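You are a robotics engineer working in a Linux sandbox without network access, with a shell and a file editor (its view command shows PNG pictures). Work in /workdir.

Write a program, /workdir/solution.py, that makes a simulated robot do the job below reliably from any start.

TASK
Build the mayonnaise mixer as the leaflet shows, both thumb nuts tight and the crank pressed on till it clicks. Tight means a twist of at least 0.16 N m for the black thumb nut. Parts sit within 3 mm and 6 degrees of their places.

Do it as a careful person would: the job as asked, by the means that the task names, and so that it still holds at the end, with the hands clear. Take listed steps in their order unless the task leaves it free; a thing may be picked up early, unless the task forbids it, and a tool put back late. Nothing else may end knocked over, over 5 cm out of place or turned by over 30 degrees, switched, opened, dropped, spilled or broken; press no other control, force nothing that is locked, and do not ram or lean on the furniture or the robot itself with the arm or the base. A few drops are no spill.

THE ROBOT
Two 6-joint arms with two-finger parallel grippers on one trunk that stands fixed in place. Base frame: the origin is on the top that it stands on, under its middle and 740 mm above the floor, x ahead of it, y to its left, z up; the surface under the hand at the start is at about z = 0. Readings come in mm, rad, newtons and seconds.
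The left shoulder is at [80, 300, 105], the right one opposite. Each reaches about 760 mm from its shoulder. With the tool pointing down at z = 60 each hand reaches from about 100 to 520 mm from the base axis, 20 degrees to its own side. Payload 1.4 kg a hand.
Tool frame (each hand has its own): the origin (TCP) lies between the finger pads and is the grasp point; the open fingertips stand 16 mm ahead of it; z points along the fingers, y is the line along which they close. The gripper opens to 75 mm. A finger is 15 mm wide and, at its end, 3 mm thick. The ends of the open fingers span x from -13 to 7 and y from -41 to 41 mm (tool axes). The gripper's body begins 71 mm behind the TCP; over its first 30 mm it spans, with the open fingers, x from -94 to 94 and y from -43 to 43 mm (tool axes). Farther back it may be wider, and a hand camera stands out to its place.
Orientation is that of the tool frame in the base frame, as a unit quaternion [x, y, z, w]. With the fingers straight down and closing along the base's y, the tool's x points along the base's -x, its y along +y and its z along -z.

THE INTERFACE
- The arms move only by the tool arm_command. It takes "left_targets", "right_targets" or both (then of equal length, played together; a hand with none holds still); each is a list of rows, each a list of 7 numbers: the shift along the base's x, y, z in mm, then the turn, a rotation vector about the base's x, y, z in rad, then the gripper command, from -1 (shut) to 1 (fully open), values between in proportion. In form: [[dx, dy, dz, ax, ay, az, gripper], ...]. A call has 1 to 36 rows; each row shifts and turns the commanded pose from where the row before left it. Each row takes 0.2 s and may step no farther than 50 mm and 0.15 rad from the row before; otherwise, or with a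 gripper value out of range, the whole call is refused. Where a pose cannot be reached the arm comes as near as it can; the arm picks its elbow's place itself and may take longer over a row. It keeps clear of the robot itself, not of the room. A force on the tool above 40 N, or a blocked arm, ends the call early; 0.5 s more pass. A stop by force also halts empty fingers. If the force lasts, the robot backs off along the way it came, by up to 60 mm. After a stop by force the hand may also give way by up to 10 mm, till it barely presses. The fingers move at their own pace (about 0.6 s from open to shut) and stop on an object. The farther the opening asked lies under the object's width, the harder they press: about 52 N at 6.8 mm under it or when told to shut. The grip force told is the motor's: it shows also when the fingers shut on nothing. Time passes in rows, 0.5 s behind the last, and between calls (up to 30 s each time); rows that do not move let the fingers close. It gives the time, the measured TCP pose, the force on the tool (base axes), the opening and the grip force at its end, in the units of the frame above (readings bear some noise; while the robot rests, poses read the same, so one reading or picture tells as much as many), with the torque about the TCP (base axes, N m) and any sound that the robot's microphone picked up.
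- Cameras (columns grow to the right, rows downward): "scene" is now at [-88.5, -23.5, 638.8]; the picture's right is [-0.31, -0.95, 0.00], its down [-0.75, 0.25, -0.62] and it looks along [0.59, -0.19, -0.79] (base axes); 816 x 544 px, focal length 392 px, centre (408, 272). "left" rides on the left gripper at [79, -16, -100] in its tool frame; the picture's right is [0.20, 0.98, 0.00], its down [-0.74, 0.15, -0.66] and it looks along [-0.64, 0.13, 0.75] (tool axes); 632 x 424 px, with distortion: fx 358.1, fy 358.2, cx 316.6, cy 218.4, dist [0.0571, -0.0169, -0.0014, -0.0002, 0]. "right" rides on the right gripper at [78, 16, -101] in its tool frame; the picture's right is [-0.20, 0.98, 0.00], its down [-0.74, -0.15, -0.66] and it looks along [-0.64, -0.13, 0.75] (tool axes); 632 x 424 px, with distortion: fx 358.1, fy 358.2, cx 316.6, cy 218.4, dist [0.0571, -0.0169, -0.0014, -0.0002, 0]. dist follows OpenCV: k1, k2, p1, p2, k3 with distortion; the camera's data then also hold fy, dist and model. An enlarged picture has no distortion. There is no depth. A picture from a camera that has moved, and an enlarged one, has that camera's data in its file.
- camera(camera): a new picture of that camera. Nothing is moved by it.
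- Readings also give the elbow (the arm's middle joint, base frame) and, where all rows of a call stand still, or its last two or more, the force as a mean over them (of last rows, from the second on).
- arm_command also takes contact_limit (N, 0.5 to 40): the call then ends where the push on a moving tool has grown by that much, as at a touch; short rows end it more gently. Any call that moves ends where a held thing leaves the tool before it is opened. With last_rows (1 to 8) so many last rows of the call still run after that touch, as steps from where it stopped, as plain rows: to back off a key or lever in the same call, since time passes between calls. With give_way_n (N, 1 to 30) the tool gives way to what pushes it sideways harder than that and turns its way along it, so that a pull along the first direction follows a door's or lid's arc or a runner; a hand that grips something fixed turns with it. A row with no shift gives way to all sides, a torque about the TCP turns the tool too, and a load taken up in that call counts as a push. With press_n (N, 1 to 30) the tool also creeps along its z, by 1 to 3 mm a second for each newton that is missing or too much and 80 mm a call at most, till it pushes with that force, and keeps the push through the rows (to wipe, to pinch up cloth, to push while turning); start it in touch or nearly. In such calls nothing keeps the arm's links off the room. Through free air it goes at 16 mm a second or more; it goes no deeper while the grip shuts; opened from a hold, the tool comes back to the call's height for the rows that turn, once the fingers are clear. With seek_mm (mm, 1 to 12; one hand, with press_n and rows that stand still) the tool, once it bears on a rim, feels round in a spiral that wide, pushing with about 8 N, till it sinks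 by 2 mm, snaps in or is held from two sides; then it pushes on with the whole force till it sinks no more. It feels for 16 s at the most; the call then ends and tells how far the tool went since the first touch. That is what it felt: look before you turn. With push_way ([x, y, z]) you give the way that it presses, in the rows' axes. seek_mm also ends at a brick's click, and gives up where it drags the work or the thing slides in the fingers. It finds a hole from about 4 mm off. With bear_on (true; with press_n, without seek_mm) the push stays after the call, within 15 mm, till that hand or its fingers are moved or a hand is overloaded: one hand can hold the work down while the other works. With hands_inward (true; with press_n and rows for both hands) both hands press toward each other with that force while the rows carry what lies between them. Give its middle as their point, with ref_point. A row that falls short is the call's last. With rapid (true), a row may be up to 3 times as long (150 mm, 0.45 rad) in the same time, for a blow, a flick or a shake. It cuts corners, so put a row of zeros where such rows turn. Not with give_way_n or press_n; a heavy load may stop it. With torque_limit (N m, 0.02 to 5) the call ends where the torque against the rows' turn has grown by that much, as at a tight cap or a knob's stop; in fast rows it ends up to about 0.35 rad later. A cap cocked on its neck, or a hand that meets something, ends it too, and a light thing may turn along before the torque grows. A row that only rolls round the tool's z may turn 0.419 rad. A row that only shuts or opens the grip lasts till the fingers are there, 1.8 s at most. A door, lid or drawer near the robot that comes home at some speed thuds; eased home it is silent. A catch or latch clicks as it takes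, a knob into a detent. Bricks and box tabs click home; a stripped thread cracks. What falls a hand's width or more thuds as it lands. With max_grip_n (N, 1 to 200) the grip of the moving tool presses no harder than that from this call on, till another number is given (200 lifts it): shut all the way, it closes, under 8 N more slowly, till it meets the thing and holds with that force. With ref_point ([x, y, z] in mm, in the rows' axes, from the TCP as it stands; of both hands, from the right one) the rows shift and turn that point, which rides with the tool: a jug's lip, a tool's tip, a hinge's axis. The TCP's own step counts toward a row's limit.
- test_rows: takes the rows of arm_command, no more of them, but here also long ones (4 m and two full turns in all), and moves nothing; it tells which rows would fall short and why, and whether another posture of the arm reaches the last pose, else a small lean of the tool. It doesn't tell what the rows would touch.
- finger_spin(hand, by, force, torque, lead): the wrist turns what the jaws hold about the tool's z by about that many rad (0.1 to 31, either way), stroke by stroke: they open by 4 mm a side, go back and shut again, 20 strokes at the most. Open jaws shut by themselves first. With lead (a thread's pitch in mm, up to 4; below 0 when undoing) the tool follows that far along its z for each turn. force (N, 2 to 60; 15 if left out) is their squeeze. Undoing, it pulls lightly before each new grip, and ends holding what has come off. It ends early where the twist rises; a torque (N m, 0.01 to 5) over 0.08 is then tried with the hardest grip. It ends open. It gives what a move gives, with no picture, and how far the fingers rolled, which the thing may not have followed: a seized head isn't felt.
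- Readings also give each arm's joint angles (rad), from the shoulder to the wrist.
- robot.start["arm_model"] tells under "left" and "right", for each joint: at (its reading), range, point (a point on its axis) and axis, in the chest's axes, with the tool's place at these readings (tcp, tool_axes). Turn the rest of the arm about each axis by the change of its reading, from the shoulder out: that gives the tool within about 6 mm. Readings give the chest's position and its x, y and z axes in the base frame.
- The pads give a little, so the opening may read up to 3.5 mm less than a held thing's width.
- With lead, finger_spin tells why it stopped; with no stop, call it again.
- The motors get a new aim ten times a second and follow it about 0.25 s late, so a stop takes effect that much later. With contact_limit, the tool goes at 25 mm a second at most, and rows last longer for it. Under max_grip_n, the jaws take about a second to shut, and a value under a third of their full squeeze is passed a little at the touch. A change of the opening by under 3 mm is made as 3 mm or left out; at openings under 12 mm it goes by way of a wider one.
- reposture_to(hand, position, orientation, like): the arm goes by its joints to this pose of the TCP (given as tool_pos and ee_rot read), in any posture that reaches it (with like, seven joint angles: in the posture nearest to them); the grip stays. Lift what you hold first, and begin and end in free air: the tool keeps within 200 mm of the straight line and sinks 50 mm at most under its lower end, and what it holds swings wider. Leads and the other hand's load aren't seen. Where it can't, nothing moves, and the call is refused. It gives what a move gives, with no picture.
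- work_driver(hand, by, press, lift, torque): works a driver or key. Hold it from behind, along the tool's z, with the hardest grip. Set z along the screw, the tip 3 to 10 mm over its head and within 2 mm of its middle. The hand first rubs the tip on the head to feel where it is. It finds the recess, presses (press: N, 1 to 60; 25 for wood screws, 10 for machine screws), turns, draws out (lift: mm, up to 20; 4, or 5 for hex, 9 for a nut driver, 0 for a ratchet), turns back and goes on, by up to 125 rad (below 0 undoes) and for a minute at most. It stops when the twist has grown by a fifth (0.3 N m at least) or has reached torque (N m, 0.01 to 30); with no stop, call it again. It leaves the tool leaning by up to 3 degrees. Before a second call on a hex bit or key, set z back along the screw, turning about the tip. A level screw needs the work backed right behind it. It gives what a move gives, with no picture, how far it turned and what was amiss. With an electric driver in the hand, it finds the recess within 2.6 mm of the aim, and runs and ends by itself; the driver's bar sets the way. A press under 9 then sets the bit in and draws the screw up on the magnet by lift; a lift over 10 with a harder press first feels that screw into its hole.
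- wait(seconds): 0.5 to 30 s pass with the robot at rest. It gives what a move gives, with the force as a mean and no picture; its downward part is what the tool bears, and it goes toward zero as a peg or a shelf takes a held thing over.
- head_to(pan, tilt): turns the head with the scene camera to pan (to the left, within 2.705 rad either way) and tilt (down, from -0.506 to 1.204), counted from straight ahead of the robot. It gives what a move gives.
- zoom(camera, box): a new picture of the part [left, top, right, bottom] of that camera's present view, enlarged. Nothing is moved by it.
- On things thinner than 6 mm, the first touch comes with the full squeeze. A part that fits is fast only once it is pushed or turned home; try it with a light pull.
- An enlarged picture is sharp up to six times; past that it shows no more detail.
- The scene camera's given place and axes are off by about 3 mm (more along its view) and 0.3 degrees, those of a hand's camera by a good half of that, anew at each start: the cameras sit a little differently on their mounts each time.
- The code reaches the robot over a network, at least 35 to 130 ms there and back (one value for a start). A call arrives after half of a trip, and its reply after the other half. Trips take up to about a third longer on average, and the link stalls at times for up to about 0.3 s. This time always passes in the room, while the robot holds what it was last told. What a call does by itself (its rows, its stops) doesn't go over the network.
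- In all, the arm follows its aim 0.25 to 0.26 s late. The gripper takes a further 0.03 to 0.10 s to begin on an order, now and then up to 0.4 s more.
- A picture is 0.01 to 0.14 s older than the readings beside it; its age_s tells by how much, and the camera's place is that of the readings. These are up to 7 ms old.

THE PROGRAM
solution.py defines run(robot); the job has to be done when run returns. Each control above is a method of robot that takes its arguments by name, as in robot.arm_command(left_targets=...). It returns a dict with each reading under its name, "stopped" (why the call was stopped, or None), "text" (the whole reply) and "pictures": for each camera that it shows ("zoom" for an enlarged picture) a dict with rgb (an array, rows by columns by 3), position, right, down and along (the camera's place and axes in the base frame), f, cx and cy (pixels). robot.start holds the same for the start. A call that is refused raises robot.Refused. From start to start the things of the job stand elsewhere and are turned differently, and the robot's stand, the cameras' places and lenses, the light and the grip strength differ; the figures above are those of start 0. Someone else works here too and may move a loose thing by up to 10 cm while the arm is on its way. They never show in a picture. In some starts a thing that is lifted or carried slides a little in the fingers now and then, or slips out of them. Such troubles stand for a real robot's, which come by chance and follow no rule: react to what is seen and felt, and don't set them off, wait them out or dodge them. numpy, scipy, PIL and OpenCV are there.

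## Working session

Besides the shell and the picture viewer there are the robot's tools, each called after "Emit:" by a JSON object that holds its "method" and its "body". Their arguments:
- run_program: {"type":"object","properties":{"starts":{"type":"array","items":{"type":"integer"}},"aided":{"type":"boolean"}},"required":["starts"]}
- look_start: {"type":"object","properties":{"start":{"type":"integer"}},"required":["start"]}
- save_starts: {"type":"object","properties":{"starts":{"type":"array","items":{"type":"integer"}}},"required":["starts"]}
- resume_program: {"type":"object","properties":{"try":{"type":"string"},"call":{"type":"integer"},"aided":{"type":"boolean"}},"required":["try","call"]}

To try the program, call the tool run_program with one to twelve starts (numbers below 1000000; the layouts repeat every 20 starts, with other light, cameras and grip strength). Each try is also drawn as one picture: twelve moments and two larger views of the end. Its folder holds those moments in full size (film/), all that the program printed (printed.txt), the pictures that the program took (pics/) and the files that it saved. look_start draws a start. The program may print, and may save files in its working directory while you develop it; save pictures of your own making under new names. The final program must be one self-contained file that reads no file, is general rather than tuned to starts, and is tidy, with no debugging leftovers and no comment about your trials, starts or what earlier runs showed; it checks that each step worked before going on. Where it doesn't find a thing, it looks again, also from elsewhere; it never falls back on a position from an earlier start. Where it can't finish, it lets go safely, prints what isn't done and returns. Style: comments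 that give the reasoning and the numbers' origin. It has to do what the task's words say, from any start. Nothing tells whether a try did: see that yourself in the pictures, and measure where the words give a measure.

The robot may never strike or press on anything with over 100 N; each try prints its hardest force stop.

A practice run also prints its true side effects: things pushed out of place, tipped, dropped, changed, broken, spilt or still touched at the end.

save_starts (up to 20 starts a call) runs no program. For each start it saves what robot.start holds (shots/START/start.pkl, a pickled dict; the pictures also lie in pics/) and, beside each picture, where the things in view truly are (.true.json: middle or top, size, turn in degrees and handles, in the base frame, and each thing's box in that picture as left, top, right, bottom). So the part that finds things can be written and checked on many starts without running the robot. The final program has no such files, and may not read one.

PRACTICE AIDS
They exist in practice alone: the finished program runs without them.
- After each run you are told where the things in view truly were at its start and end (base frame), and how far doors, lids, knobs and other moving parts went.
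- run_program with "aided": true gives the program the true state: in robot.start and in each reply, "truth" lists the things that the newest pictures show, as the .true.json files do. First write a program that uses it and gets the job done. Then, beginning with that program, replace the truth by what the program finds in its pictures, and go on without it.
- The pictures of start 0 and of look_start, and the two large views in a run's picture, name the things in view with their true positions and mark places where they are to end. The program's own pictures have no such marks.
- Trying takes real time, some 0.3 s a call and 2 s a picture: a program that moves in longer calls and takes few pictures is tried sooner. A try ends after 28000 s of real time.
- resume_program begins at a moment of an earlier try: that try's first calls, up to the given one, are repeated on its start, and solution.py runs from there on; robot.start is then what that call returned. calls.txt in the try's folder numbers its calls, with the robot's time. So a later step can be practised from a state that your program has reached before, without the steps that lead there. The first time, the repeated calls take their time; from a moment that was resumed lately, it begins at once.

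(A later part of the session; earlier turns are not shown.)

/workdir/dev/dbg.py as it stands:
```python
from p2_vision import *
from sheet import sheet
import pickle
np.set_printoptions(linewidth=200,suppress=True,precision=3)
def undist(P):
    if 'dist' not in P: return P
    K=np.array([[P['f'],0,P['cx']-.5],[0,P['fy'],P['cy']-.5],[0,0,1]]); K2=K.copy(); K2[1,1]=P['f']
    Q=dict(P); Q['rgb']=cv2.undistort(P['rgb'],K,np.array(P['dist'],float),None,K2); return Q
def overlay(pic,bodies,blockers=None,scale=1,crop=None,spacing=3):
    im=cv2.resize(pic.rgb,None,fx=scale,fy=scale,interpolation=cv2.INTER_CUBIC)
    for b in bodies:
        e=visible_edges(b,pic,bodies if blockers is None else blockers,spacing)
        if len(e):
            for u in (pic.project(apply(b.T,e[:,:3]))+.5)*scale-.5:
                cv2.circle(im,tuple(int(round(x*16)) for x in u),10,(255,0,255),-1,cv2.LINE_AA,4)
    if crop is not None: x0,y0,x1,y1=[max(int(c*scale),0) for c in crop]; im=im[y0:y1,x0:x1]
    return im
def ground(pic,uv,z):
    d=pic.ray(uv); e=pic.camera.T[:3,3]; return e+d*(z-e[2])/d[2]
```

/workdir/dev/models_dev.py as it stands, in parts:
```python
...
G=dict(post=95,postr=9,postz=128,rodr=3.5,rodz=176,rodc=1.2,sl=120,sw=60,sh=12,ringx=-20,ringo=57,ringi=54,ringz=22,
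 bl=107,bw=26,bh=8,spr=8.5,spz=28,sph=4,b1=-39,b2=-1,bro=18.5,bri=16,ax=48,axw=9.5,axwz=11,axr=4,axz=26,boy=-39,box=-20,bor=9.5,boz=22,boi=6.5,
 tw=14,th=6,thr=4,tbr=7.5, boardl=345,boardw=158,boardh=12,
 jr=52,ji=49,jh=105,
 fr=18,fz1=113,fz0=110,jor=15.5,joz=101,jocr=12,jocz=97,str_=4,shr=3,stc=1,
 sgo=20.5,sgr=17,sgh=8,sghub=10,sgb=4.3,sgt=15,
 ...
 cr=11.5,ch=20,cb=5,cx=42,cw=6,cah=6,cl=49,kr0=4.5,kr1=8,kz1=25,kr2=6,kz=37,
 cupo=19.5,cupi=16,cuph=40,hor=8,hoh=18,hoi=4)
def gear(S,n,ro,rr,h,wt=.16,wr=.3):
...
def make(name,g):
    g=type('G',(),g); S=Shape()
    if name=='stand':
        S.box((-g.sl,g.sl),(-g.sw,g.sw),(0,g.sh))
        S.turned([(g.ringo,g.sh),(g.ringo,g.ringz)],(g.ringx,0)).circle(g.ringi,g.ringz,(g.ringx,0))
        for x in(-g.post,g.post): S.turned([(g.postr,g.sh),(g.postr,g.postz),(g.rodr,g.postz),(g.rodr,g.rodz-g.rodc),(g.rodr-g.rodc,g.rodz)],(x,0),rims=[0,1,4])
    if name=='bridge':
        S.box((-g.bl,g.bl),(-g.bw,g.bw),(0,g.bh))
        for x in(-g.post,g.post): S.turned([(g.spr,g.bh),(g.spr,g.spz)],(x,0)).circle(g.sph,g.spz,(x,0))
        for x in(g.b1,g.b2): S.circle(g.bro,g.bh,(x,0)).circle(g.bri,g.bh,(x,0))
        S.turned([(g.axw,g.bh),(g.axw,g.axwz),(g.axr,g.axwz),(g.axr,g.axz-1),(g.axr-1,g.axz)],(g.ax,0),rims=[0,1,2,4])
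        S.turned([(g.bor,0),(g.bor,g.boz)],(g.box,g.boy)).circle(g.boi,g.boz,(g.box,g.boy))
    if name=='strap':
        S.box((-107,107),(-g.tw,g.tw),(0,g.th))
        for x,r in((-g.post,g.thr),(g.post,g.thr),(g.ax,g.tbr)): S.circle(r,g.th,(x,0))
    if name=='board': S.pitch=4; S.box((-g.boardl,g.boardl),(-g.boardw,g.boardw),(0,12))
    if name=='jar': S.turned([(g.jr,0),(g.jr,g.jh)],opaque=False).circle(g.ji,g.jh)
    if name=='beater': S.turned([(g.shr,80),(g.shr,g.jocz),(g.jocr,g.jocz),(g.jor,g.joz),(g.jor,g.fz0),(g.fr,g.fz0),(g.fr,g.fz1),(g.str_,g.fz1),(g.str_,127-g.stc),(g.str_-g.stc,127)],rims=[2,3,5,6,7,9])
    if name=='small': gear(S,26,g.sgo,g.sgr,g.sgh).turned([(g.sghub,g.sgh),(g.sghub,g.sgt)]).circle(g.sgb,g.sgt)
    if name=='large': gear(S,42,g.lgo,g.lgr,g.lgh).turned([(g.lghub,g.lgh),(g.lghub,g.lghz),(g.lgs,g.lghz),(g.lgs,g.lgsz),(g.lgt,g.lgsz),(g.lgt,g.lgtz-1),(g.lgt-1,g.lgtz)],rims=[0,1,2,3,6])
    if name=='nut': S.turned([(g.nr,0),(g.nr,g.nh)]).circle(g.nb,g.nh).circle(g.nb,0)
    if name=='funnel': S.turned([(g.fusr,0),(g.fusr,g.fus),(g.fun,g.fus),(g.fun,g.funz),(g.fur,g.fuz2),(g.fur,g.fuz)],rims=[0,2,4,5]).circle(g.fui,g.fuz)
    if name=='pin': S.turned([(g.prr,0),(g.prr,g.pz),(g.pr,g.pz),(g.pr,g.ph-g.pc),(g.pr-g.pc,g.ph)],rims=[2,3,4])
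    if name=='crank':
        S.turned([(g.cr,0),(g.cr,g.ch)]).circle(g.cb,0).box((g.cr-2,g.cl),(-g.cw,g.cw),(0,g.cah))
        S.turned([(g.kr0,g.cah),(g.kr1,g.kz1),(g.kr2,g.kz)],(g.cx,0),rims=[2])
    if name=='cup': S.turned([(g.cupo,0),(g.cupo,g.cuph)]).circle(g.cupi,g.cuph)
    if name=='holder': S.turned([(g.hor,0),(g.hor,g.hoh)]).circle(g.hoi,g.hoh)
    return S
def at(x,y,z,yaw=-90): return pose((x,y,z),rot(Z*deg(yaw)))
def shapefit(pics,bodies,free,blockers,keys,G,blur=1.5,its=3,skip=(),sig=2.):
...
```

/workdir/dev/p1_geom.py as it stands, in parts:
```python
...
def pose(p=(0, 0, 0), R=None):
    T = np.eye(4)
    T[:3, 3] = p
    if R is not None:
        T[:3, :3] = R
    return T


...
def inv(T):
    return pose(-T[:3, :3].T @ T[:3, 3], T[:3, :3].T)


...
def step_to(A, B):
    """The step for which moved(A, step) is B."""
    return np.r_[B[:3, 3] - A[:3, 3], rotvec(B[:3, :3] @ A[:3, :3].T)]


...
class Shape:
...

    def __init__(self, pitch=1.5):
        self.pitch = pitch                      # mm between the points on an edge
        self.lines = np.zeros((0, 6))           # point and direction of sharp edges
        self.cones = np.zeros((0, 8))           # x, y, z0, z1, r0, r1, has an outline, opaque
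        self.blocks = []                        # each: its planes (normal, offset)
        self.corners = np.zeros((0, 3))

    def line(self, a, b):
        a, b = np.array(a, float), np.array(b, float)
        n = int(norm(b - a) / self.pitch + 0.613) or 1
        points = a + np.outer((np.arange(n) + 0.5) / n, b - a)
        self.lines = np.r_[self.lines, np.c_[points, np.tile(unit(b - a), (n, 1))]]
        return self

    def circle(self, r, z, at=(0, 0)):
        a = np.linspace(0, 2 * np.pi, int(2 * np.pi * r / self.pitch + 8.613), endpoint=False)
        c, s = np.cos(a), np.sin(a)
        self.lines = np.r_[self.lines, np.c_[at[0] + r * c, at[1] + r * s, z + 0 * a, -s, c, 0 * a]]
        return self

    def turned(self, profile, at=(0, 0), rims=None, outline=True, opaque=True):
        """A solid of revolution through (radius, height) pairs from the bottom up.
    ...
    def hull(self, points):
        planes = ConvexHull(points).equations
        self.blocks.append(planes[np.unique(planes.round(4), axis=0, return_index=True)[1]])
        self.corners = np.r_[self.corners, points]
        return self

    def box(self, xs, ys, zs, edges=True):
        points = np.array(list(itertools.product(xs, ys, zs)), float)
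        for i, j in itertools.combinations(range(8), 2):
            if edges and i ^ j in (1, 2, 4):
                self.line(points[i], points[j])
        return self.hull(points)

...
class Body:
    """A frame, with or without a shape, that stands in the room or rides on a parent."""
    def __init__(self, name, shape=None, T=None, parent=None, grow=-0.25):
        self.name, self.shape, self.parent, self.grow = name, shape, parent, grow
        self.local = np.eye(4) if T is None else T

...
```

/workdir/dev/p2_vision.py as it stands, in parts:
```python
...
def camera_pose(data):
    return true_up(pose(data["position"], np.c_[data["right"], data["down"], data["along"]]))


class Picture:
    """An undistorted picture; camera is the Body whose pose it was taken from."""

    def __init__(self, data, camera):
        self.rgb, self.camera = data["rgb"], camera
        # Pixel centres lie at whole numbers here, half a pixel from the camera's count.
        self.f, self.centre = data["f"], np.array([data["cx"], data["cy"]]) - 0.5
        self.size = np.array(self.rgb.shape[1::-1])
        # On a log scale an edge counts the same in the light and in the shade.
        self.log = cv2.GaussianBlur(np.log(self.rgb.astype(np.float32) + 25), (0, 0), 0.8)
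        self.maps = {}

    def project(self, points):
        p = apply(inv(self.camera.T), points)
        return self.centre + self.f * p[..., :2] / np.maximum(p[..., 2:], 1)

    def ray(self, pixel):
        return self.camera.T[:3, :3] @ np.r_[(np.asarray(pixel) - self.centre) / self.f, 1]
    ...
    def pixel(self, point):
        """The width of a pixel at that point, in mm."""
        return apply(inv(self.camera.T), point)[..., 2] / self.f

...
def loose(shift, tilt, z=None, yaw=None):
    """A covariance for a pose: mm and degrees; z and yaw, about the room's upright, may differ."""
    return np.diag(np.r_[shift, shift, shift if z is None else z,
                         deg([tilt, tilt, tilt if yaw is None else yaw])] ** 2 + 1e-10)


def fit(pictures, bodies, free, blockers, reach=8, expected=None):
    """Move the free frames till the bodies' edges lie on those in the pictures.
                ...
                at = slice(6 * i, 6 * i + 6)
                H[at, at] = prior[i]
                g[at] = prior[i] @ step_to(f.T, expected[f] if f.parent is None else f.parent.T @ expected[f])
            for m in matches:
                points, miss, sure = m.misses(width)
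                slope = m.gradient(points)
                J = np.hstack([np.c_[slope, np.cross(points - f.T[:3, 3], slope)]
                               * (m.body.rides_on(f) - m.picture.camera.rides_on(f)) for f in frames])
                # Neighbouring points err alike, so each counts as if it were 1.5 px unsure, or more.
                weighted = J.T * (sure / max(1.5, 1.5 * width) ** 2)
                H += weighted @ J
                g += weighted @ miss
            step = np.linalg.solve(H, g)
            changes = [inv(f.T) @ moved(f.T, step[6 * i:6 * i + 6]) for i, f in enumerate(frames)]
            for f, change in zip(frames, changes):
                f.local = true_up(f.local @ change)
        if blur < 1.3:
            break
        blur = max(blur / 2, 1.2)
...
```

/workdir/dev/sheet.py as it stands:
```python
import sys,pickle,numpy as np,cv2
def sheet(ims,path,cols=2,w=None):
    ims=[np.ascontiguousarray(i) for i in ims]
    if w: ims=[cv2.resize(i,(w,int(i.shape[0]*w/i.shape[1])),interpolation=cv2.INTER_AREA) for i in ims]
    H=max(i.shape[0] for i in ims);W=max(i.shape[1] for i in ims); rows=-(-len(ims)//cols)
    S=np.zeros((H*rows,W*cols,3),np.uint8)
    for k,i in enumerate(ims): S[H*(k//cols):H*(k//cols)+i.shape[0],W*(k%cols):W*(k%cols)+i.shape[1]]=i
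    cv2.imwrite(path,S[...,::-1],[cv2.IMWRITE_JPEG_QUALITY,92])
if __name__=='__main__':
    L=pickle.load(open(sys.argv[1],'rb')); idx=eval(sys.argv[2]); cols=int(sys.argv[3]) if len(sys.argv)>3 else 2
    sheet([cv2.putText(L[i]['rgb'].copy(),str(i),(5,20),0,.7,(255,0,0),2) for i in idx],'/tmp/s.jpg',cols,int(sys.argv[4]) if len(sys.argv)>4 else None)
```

View /tmp/s.jpg

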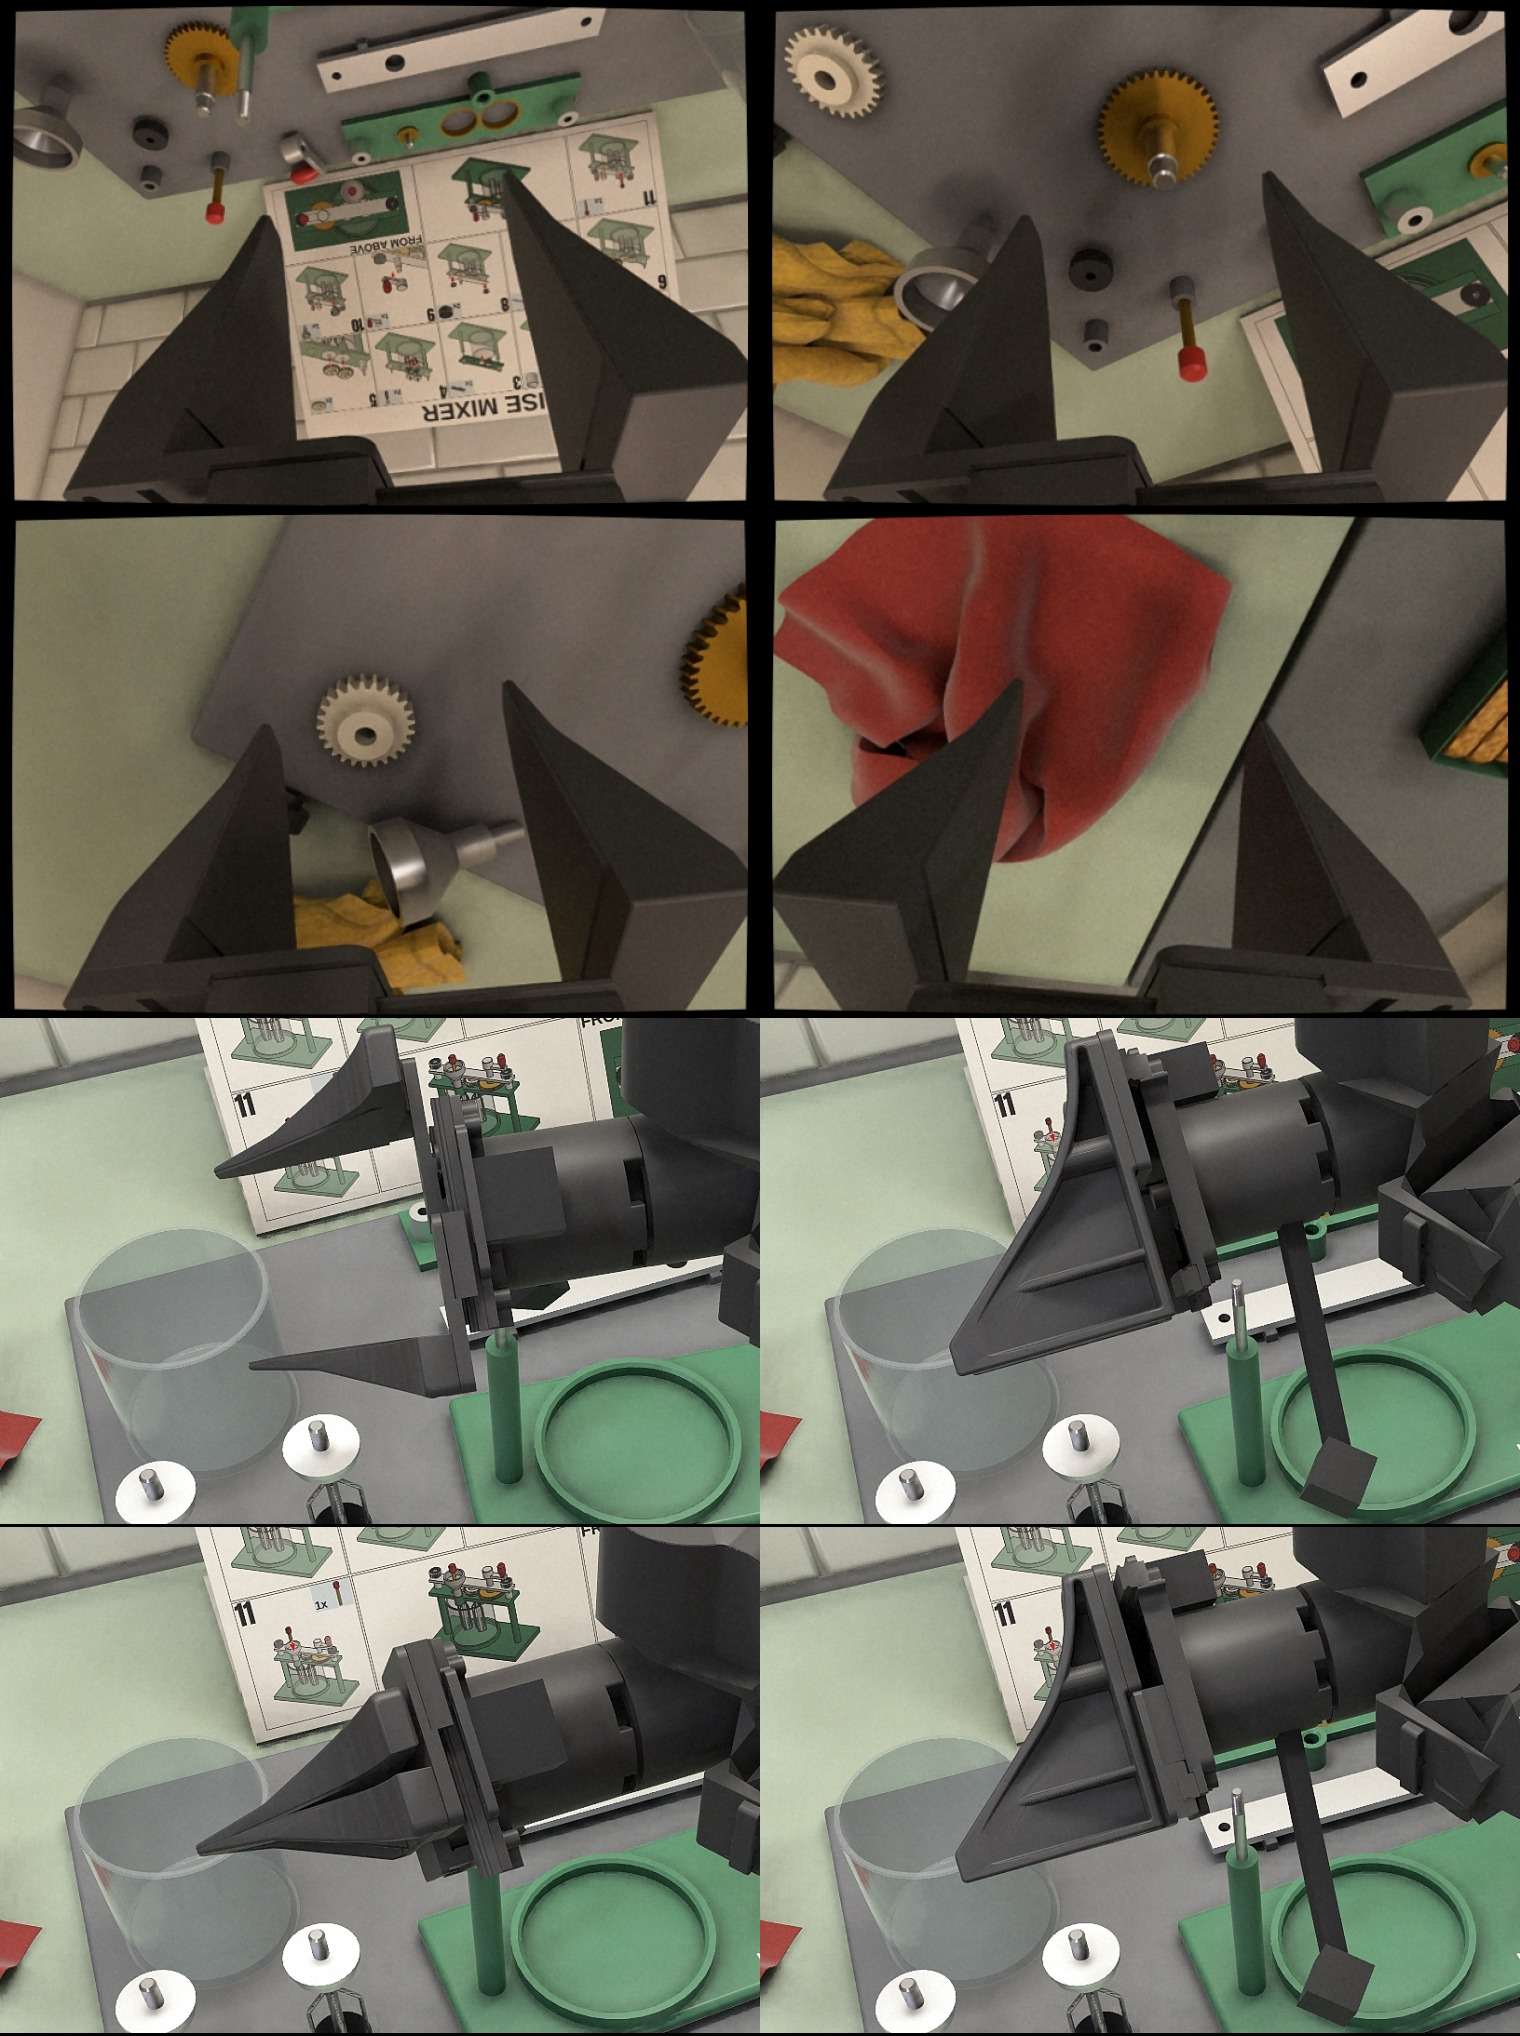

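```bash
cd /workdir/dev; python - <<'E'
import re
s=open('p1_geom.py').read()
s=s.replace('''    def __init__(self, pitch=1.5):
        self.pitch = pitch                      # mm between the points on an edge
''','''    def __init__(self, pitch=1.5, slack=0.1):
        self.pitch = pitch                      # mm between the points on an edge
        self.slack = slack                      # mm by which the real thing may differ
''')
s=s.replace('''    def circle(self, r, z, at=(0, 0)):''','''    def path(self, *points):
        for a, b in zip(points, points[1:]):
            self.line(a, b)
        return self

    def circle(self, r, z, at=(0, 0)):''')
open('p1_geom.py','w').write(s)
s=open('p2_vision.py').read()
s=s.replace('''        self.f, self.centre = data["f"], np.array([data["cx"], data["cy"]]) - 0.5
        self.size = np.array(self.rgb.shape[1::-1])
''','''        self.f, self.centre = data["f"], np.array([data["cx"], data["cy"]]) - 0.5
        self.size = np.array(self.rgb.shape[1::-1])
        if "dist" in data:
            # A 5 % longer lens keeps the straightened picture free of empty borders.
            lens, straight = (np.array([[fx, 0, self.centre[0]], [0, fy, self.centre[1]], [0, 0, 1]])
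                              for fx, fy in ((self.f, data["fy"]), (1.05 * self.f,) * 2))
            grid = cv2.initUndistortRectifyMap(lens, np.array(data["dist"], float), None, straight,
                                               self.rgb.shape[1::-1], cv2.CV_32FC1)
            self.rgb = cv2.remap(self.rgb, *grid, cv2.INTER_CUBIC, borderMode=cv2.BORDER_REPLICATE)
            self.f *= 1.05
''')
s=s.replace('''    """An undistorted picture; camera is the Body whose pose it was taken from."""''','''    """A picture without distortion; camera is the Body whose pose it was taken from."""''')
s=s.replace('''                # Neighbouring points err alike, so each counts as if it were 1.5 px unsure, or more.
                weighted = J.T * (sure / max(1.5, 1.5 * width) ** 2)
''','''                # Neighbouring points err alike, so each counts as if it were 1.5 px unsure, or more;
                # and however many there are, they can't place a thing better than its form is known.
                slack = m.body.shape.slack / m.picture.pixel(points)
                weighted = J.T * (sure / (max(1.5, 1.5 * width) ** 2 + slack ** 2 * len(points) / 2))
''')
open('p2_vision.py','w').write(s)
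s=open('models_dev.py').read()
s=s.replace("    if name=='cup':","""    if name in('fa','fb'):
        s=1 if name=='fa' else -1
        S.path(*[(x,s*y,z) for x,y,z in[(g.fx2,g.fy2,g.fz2),(g.fx1,g.fy1,g.fzz1),(g.fx0,g.fy0,g.ft),(g.fx0,0,g.ft),(g.gx0,0,g.ft),(g.gx1,g.gy1,-14),(g.gx2,g.gy2,-40)]])
        S.hull(np.array([(x,s*y,z) for x,y,z in[(g.fx0,0,g.ft),(g.fx0,g.fy0,g.ft),(g.gx0,0,g.ft),(g.gx0,g.fy0,g.ft),(g.fx1,0,-14),(g.fx1,g.fy1,g.fzz1),(g.gx1,g.gy1,-14)]]))
    if name=='leaf':
        S.pitch=3; S.box((-g.lw,g.lw),(0,2),(0,g.lh))
    if name=='cup':""")
s=s.replace(" cupo=19.5"," fx2=6.5,fy2=24,fz2=-58,fx1=6.5,fy1=6,fzz1=-12,fx0=6.3,fy0=2.5,ft=16,gx0=-5,gx1=-29.5,gy1=0,gx2=-56,gy2=3,lw=210,lh=297,\n cupo=19.5")
open('models_dev.py','w').write(s)
E
cat > /tmp/f2.py <<'E'
import sys; sys.path.insert(0,'/workdir/dev')
from models_dev import *
pics=[];cams=[]
for s in range(20):
    st=pickle.load(open(f'/workdir/shots/{s}/start.pkl','rb'))
    for h in('left','right'):
        T=pose(st[h+'_tool_pos'],Rotation.from_quat(st[h+'_ee_rot']).as_matrix())
        c=Body('cam',T=inv(T)@camera_pose(st['pictures'][h])); cams.append(c); pics.append(Picture(st['pictures'][h],c))
print(np.array([c.T[:3,3] for c in cams])[:8], [round(p.f) for p in pics])
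F=[Body('fa',T=pose((0,37.5,0))),Body('fb',T=pose((0,-37.5,0)))]
for b in F: b.shape=make(b.name,G)
C0=[c.T for c in cams]
keys='fy2 fx1 fy1 fzz1 fx0 fy0 ft gx0 gx1 gy1 gx2 gy2'.split()
for c,p in zip(cams,pics): fit([p],F,{c:loose(1.7,.17)},F,12)
for blur in (3,2,1.2,1):
    sd=shapefit(pics,F,{c:loose(1.7,.17) for c in cams},F,keys,G,blur,2)
    d=np.array([step_to(a,c.T) for a,c in zip(C0,cams)]); print(d.mean(0),d.std(0)); print({k:round(float(G[k]),2) for k in keys})
for c,a in zip(cams,C0): c.T=a
for c,p in zip(cams,pics): print(fit([p],F,{c:loose(1.7,.17)},F,12)[1][F[0]][0].round(2),end=' ')
d=np.array([step_to(a,c.T) for a,c in zip(C0,cams)]); print(d.mean(0),d.std(0)); print(d[::2].mean(0),d[1::2].mean(0))
sheet([overlay(pics[i],F,scale=2,crop=(100,100,560,380)) for i in (1,2,5,7)],'/tmp/s.jpg')
E
python /tmp/f2.py
```

```text
[[  78.356  -16.127 -100.419]
 [  78.045   16.756  -99.636]
 [  77.924  -15.799 -100.971]
 [  77.314   15.269  -99.556]
 [  78.114  -15.694 -101.427]
 [  77.577   15.211  -99.36 ]
 [  77.492  -15.675 -101.52 ]
 [  78.116   15.663  -99.586]] [376, 376, 376, 376, 376, 376, 376, 376, 376, 376, 376, 376, 376, 376, 376, 376, 376, 376, 376, 376, 376, 376, 376, 376, 376, 376, 376, 376, 376, 376, 376, 376, 376, 376, 376, 376, 376, 376, 376, 376]
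[-0.356 -0.008 -0.766 -0.     0.001  0.   ] [1.524 1.124 1.709 0.002 0.001 0.001]
{'fy2': 25.47, 'fx1': 7.24, 'fy1': 6.44, 'fzz1': -12.48, 'fx0': 6.09, 'fy0': 2.35, 'ft': 15.25, 'gx0': -5.83, 'gx1': -28.72, 'gy1': 0.26, 'gx2': -52.63, 'gy2': 2.14}
[-0.073 -0.013 -0.953 -0.     0.001  0.   ] [1.536 1.124 1.731 0.003 0.001 0.001]
{'fy2': 25.92, 'fx1': 7.17, 'fy1': 6.81, 'fzz1': -12.85, 'fx0': 5.93, 'fy0': 2.79, 'ft': 14.83, 'gx0': -5.94, 'gx1': -29.79, 'gy1': 0.6, 'gx2': -52.69, 'gy2': 2.23}
[-0.104 -0.008 -1.248 -0.     0.001  0.   ] [1.541 1.122 1.746 0.002 0.002 0.001]
{'fy2': 25.9, 'fx1': 6.79, 'fy1': 7.05, 'fzz1': -13.01, 'fx0': 5.94, 'fy0': 2.81, 'ft': 14.41, 'gx0': -6.01, 'gx1': -30.19, 'gy1': 0.73, 'gx2': -53.1, 'gy2': 2.35}
[-0.076 -0.009 -1.526 -0.     0.001  0.   ] [1.546 1.125 1.755 0.002 0.002 0.002]
{'fy2': 25.84, 'fx1': 6.68, 'fy1': 7.13, 'fzz1': -13.22, 'fx0': 5.98, 'fy0': 2.79, 'ft': 14.07, 'gx0': -6.01, 'gx1': -30.1, 'gy1': 0.76, 'gx2': -53.12, 'gy2': 2.41}
0.8 0.81 0.76 0.83 0.8 0.82 0.78 0.83 0.78 0.85 0.8 0.79 0.78 0.85 0.78 0.81 0.78 0.82 0.78 0.78 0.8 0.83 0.79 0.79 0.79 0.84 0.75 0.77 0.79 0.84 0.8 0.82 0.71 0.83 0.77 0.85 0.8 0.8 0.77 0.81 [-0.123 -0.02  -1.414 -0.    -0.     0.   ] [1.57  1.123 1.587 0.001 0.001 0.001]
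[-0.028 -0.016 -1.118  0.    -0.    -0.   ] [-0.218 -0.024 -1.709 -0.001 -0.     0.   ]
```

View /tmp/s.jpg

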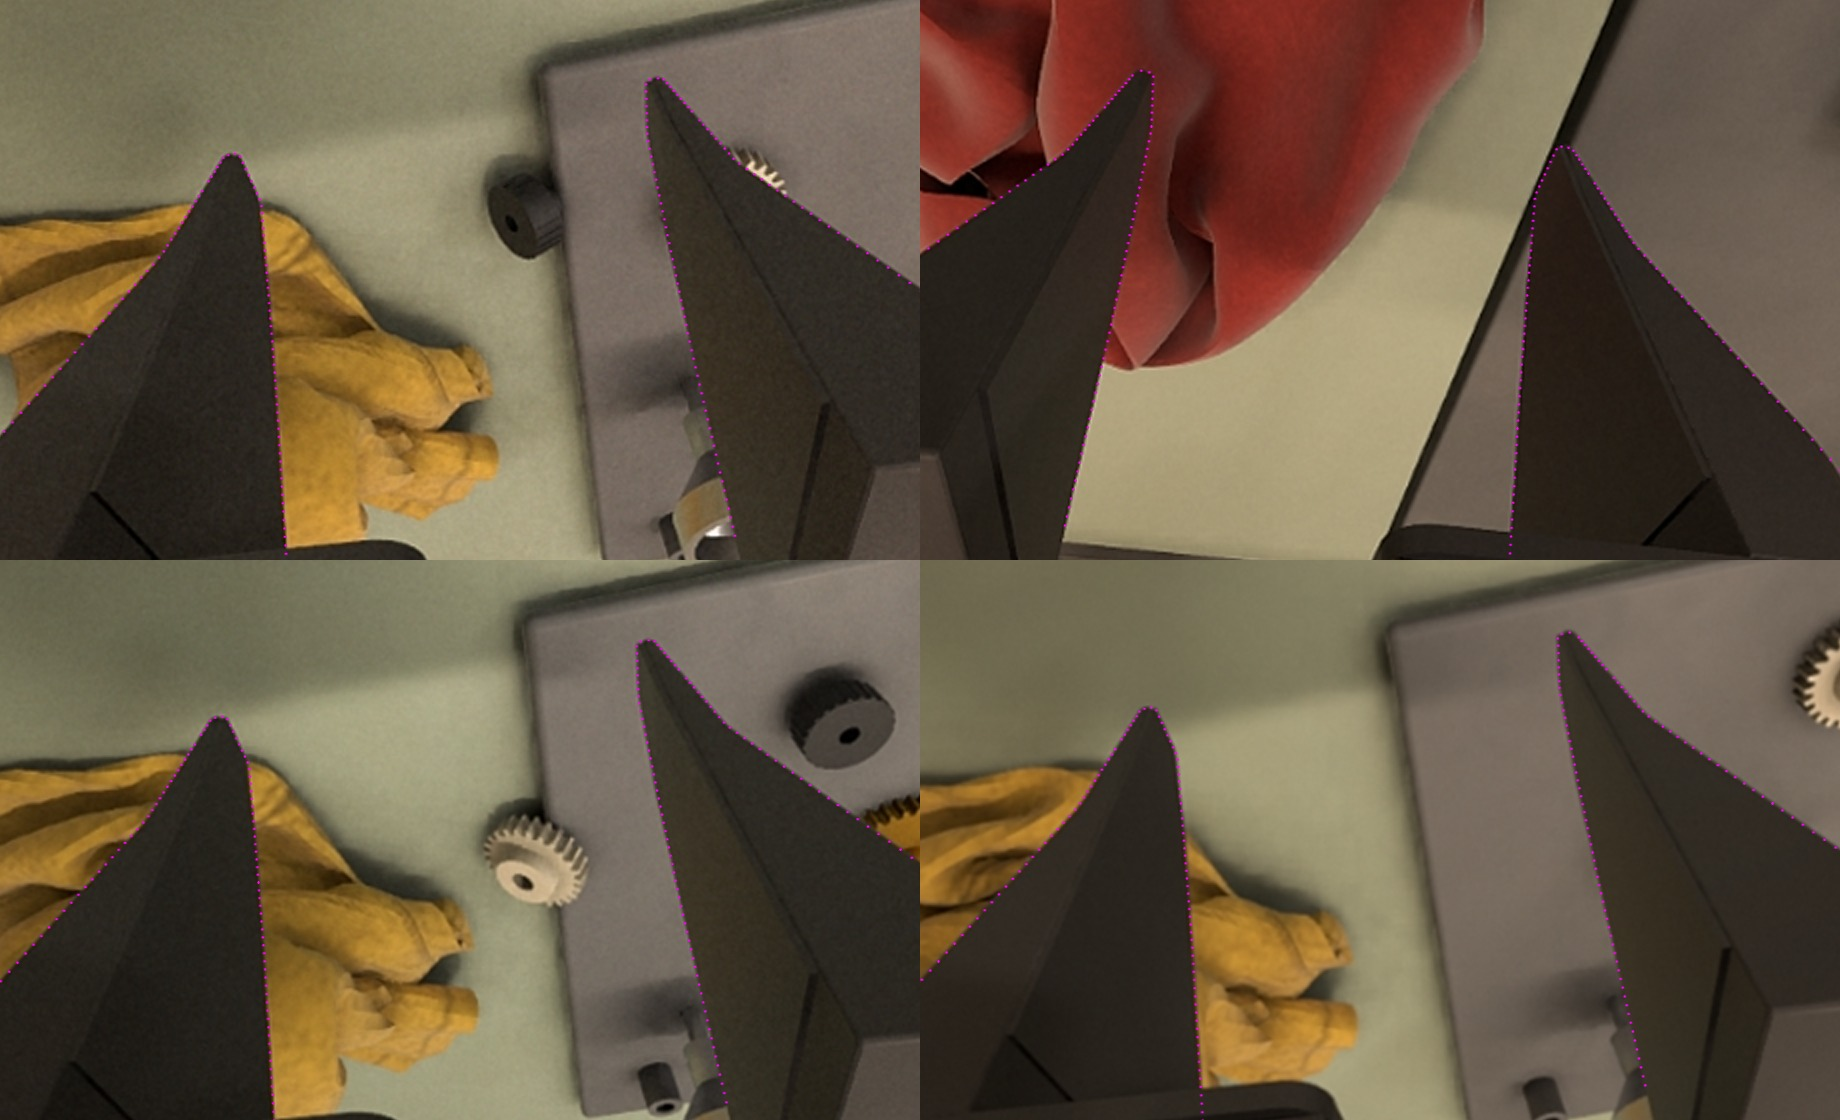

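```bash
cd /workdir/dev; python - <<'E'
s=open('models_dev.py').read()
s=s.replace("S.turned([(g.ringo,g.sh),(g.ringo,g.ringz)],(g.ringx,0)).circle(g.ringi,g.ringz,(g.ringx,0))","S.turned([(g.ringo,g.sh),(g.ringo,g.ringz)],(g.ringx,0),opaque=False,rims=[1]).circle(g.ringi,g.ringz,(g.ringx,0)).circle(g.ringi2,g.ringz2,(g.ringx,0))")
s=s.replace("S.box((-g.sl,g.sl),(-g.sw,g.sw),(0,g.sh))","S.box((-g.sl,g.sl),(-g.sw,g.sw),(0,g.sh-1.5))")
s=s.replace(" cupo=19.5"," ringi2=52.7,ringz2=20,cz2=14,\n cupo=19.5")
open('models_dev.py','w').write(s)
E
cat > /tmp/f3.py <<'E'
import sys; sys.path.insert(0,'/workdir/dev')
from models_dev import *
import json
G.update(pickle.load(open('/tmp/G.pkl','rb')))
G.update(sh=12,ringx=-19,ringo=58,ringi=54.5,ringz=22,bro=19,bri=16.5,b1=-38,b2=0,bh=8,box=-19,fz0=108,fz1=111,jor=16,fr=18.5,lw=212,lh=300)
L=pickle.load(open('/workdir/runs/005_start0/log.pkl','rb'))
cam=Body('cam',T=camera_pose(L[0]))
def zoompic(P): return Picture(P,Body('z',T=inv(camera_pose(L[0]))@camera_pose(P),parent=cam))
pics=[zoompic(L[i]) for i in (1,2,3,4,5,6,7,8,9,10,13,15,16)]
for i in (1,9,10):
    P=json.load(open('/workdir/runs/002_start0/pics/%03d_zoom.json'%i)); P['rgb']=cv2.imread('/workdir/runs/002_start0/pics/%03d_zoom.png'%i)[...,::-1].copy(); pics.append(zoompic(P))
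def B(n,T): return Body(n,make(n,G),T)
stand=B('stand',at(305,-255,12)); bridge=B('bridge',at(510,-245,12)); strap=B('strap',at(425,-245,20)); pin=B('pin',at(500,-480,12)); large=B('large',at(396,-432,12))
b1=B('beater',at(290,40,12)); jar=B('jar',at(424,-22,12))
R=rot(Z*deg(12))@rot(X*deg(89)); crank=B('crank',pose(np.array([517,-407,23.5])-R@[19,0,18.5],R))
known=[bridge,strap,pin,large,b1,jar]
fit(pics,known,{cam:loose(5,.4)},known+[stand],24)
fit(pics,[stand],{stand:loose(6,.01,.01,2)},known+[stand],30)
al=known+[stand,crank]
free={cam:loose(3,.3),stand:loose(3,.01,.01,2),crank:loose(2,2)}; free.update({b:loose(.4,.01,.01,.3) for b in known})
fit(pics,al,free,al,8)
print(step_to(camera_pose(L[0]),cam.T),stand.T[:3,3],crank.T)
keys='ringx ringo ringi ringz ringi2 ringz2 b1 b2 bro bri box boy axz postz rodz cr ch cb cx cw cah cl kr0 kr1 kz1 kr2 kz'.split()
for blur in (2,1.2):
    shapefit(pics,al,free,al,keys,G,blur,2); print({k:round(float(G[k]),2) for k in keys})
from dbg import ground
p=pics[13]
pickle.dump((cam.T,stand.T),open('/tmp/w0.pkl','wb'))
sheet([overlay(pics[2],al,scale=2,crop=(240,170,560,420),spacing=6),overlay(pics[3],al,scale=2,crop=(400,130,720,380),spacing=6),overlay(pics[12],al,scale=3,crop=(300,205,513,372),spacing=5),cv2.resize(pics[8].rgb[160:400,220:600],None,fx=2,fy=2,interpolation=cv2.INTER_CUBIC),p.rgb,pics[14].rgb],'/tmp/s.jpg')
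E
python /tmp/f3.py
```

```text
[-5.121 -3.936  6.667  0.001 -0.003  0.003] [ 305.049 -255.757   11.999] [[   0.972    0.063    0.225  494.768]
 [   0.223    0.039   -0.974 -393.387]
 [  -0.07     0.997    0.024   23.282]
 [   0.       0.       0.       1.   ]]
{'ringx': -18.74, 'ringo': 58.23, 'ringi': 54.3, 'ringz': 22.42, 'ringi2': 53.04, 'ringz2': 20.31, 'b1': -38.87, 'b2': -0.84, 'bro': 18.62, 'bri': 16.82, 'box': -19.79, 'boy': -37.99, 'axz': 23.52, 'postz': 128.57, 'rodz': 176.8, 'cr': 11.61, 'ch': 19.09, 'cb': 5.3, 'cx': 43.04, 'cw': 5.97, 'cah': 5.56, 'cl': 48.16, 'kr0': 4.24, 'kr1': 8.11, 'kz1': 24.76, 'kr2': 6.27, 'kz': 36.78}
{'ringx': -19.01, 'ringo': 58.6, 'ringi': 54.21, 'ringz': 22.9, 'ringi2': 53.13, 'ringz2': 20.35, 'b1': -39.01, 'b2': -0.94, 'bro': 18.81, 'bri': 16.65, 'box': -19.9, 'boy': -38.03, 'axz': 23.54, 'postz': 128.37, 'rodz': 176.65, 'cr': 11.67, 'ch': 18.66, 'cb': 5.25, 'cx': 43.19, 'cw': 5.87, 'cah': 5.61, 'cl': 47.81, 'kr0': 3.97, 'kr1': 7.97, 'kz1': 22.94, 'kr2': 6.65, 'kz': 36.83}
```

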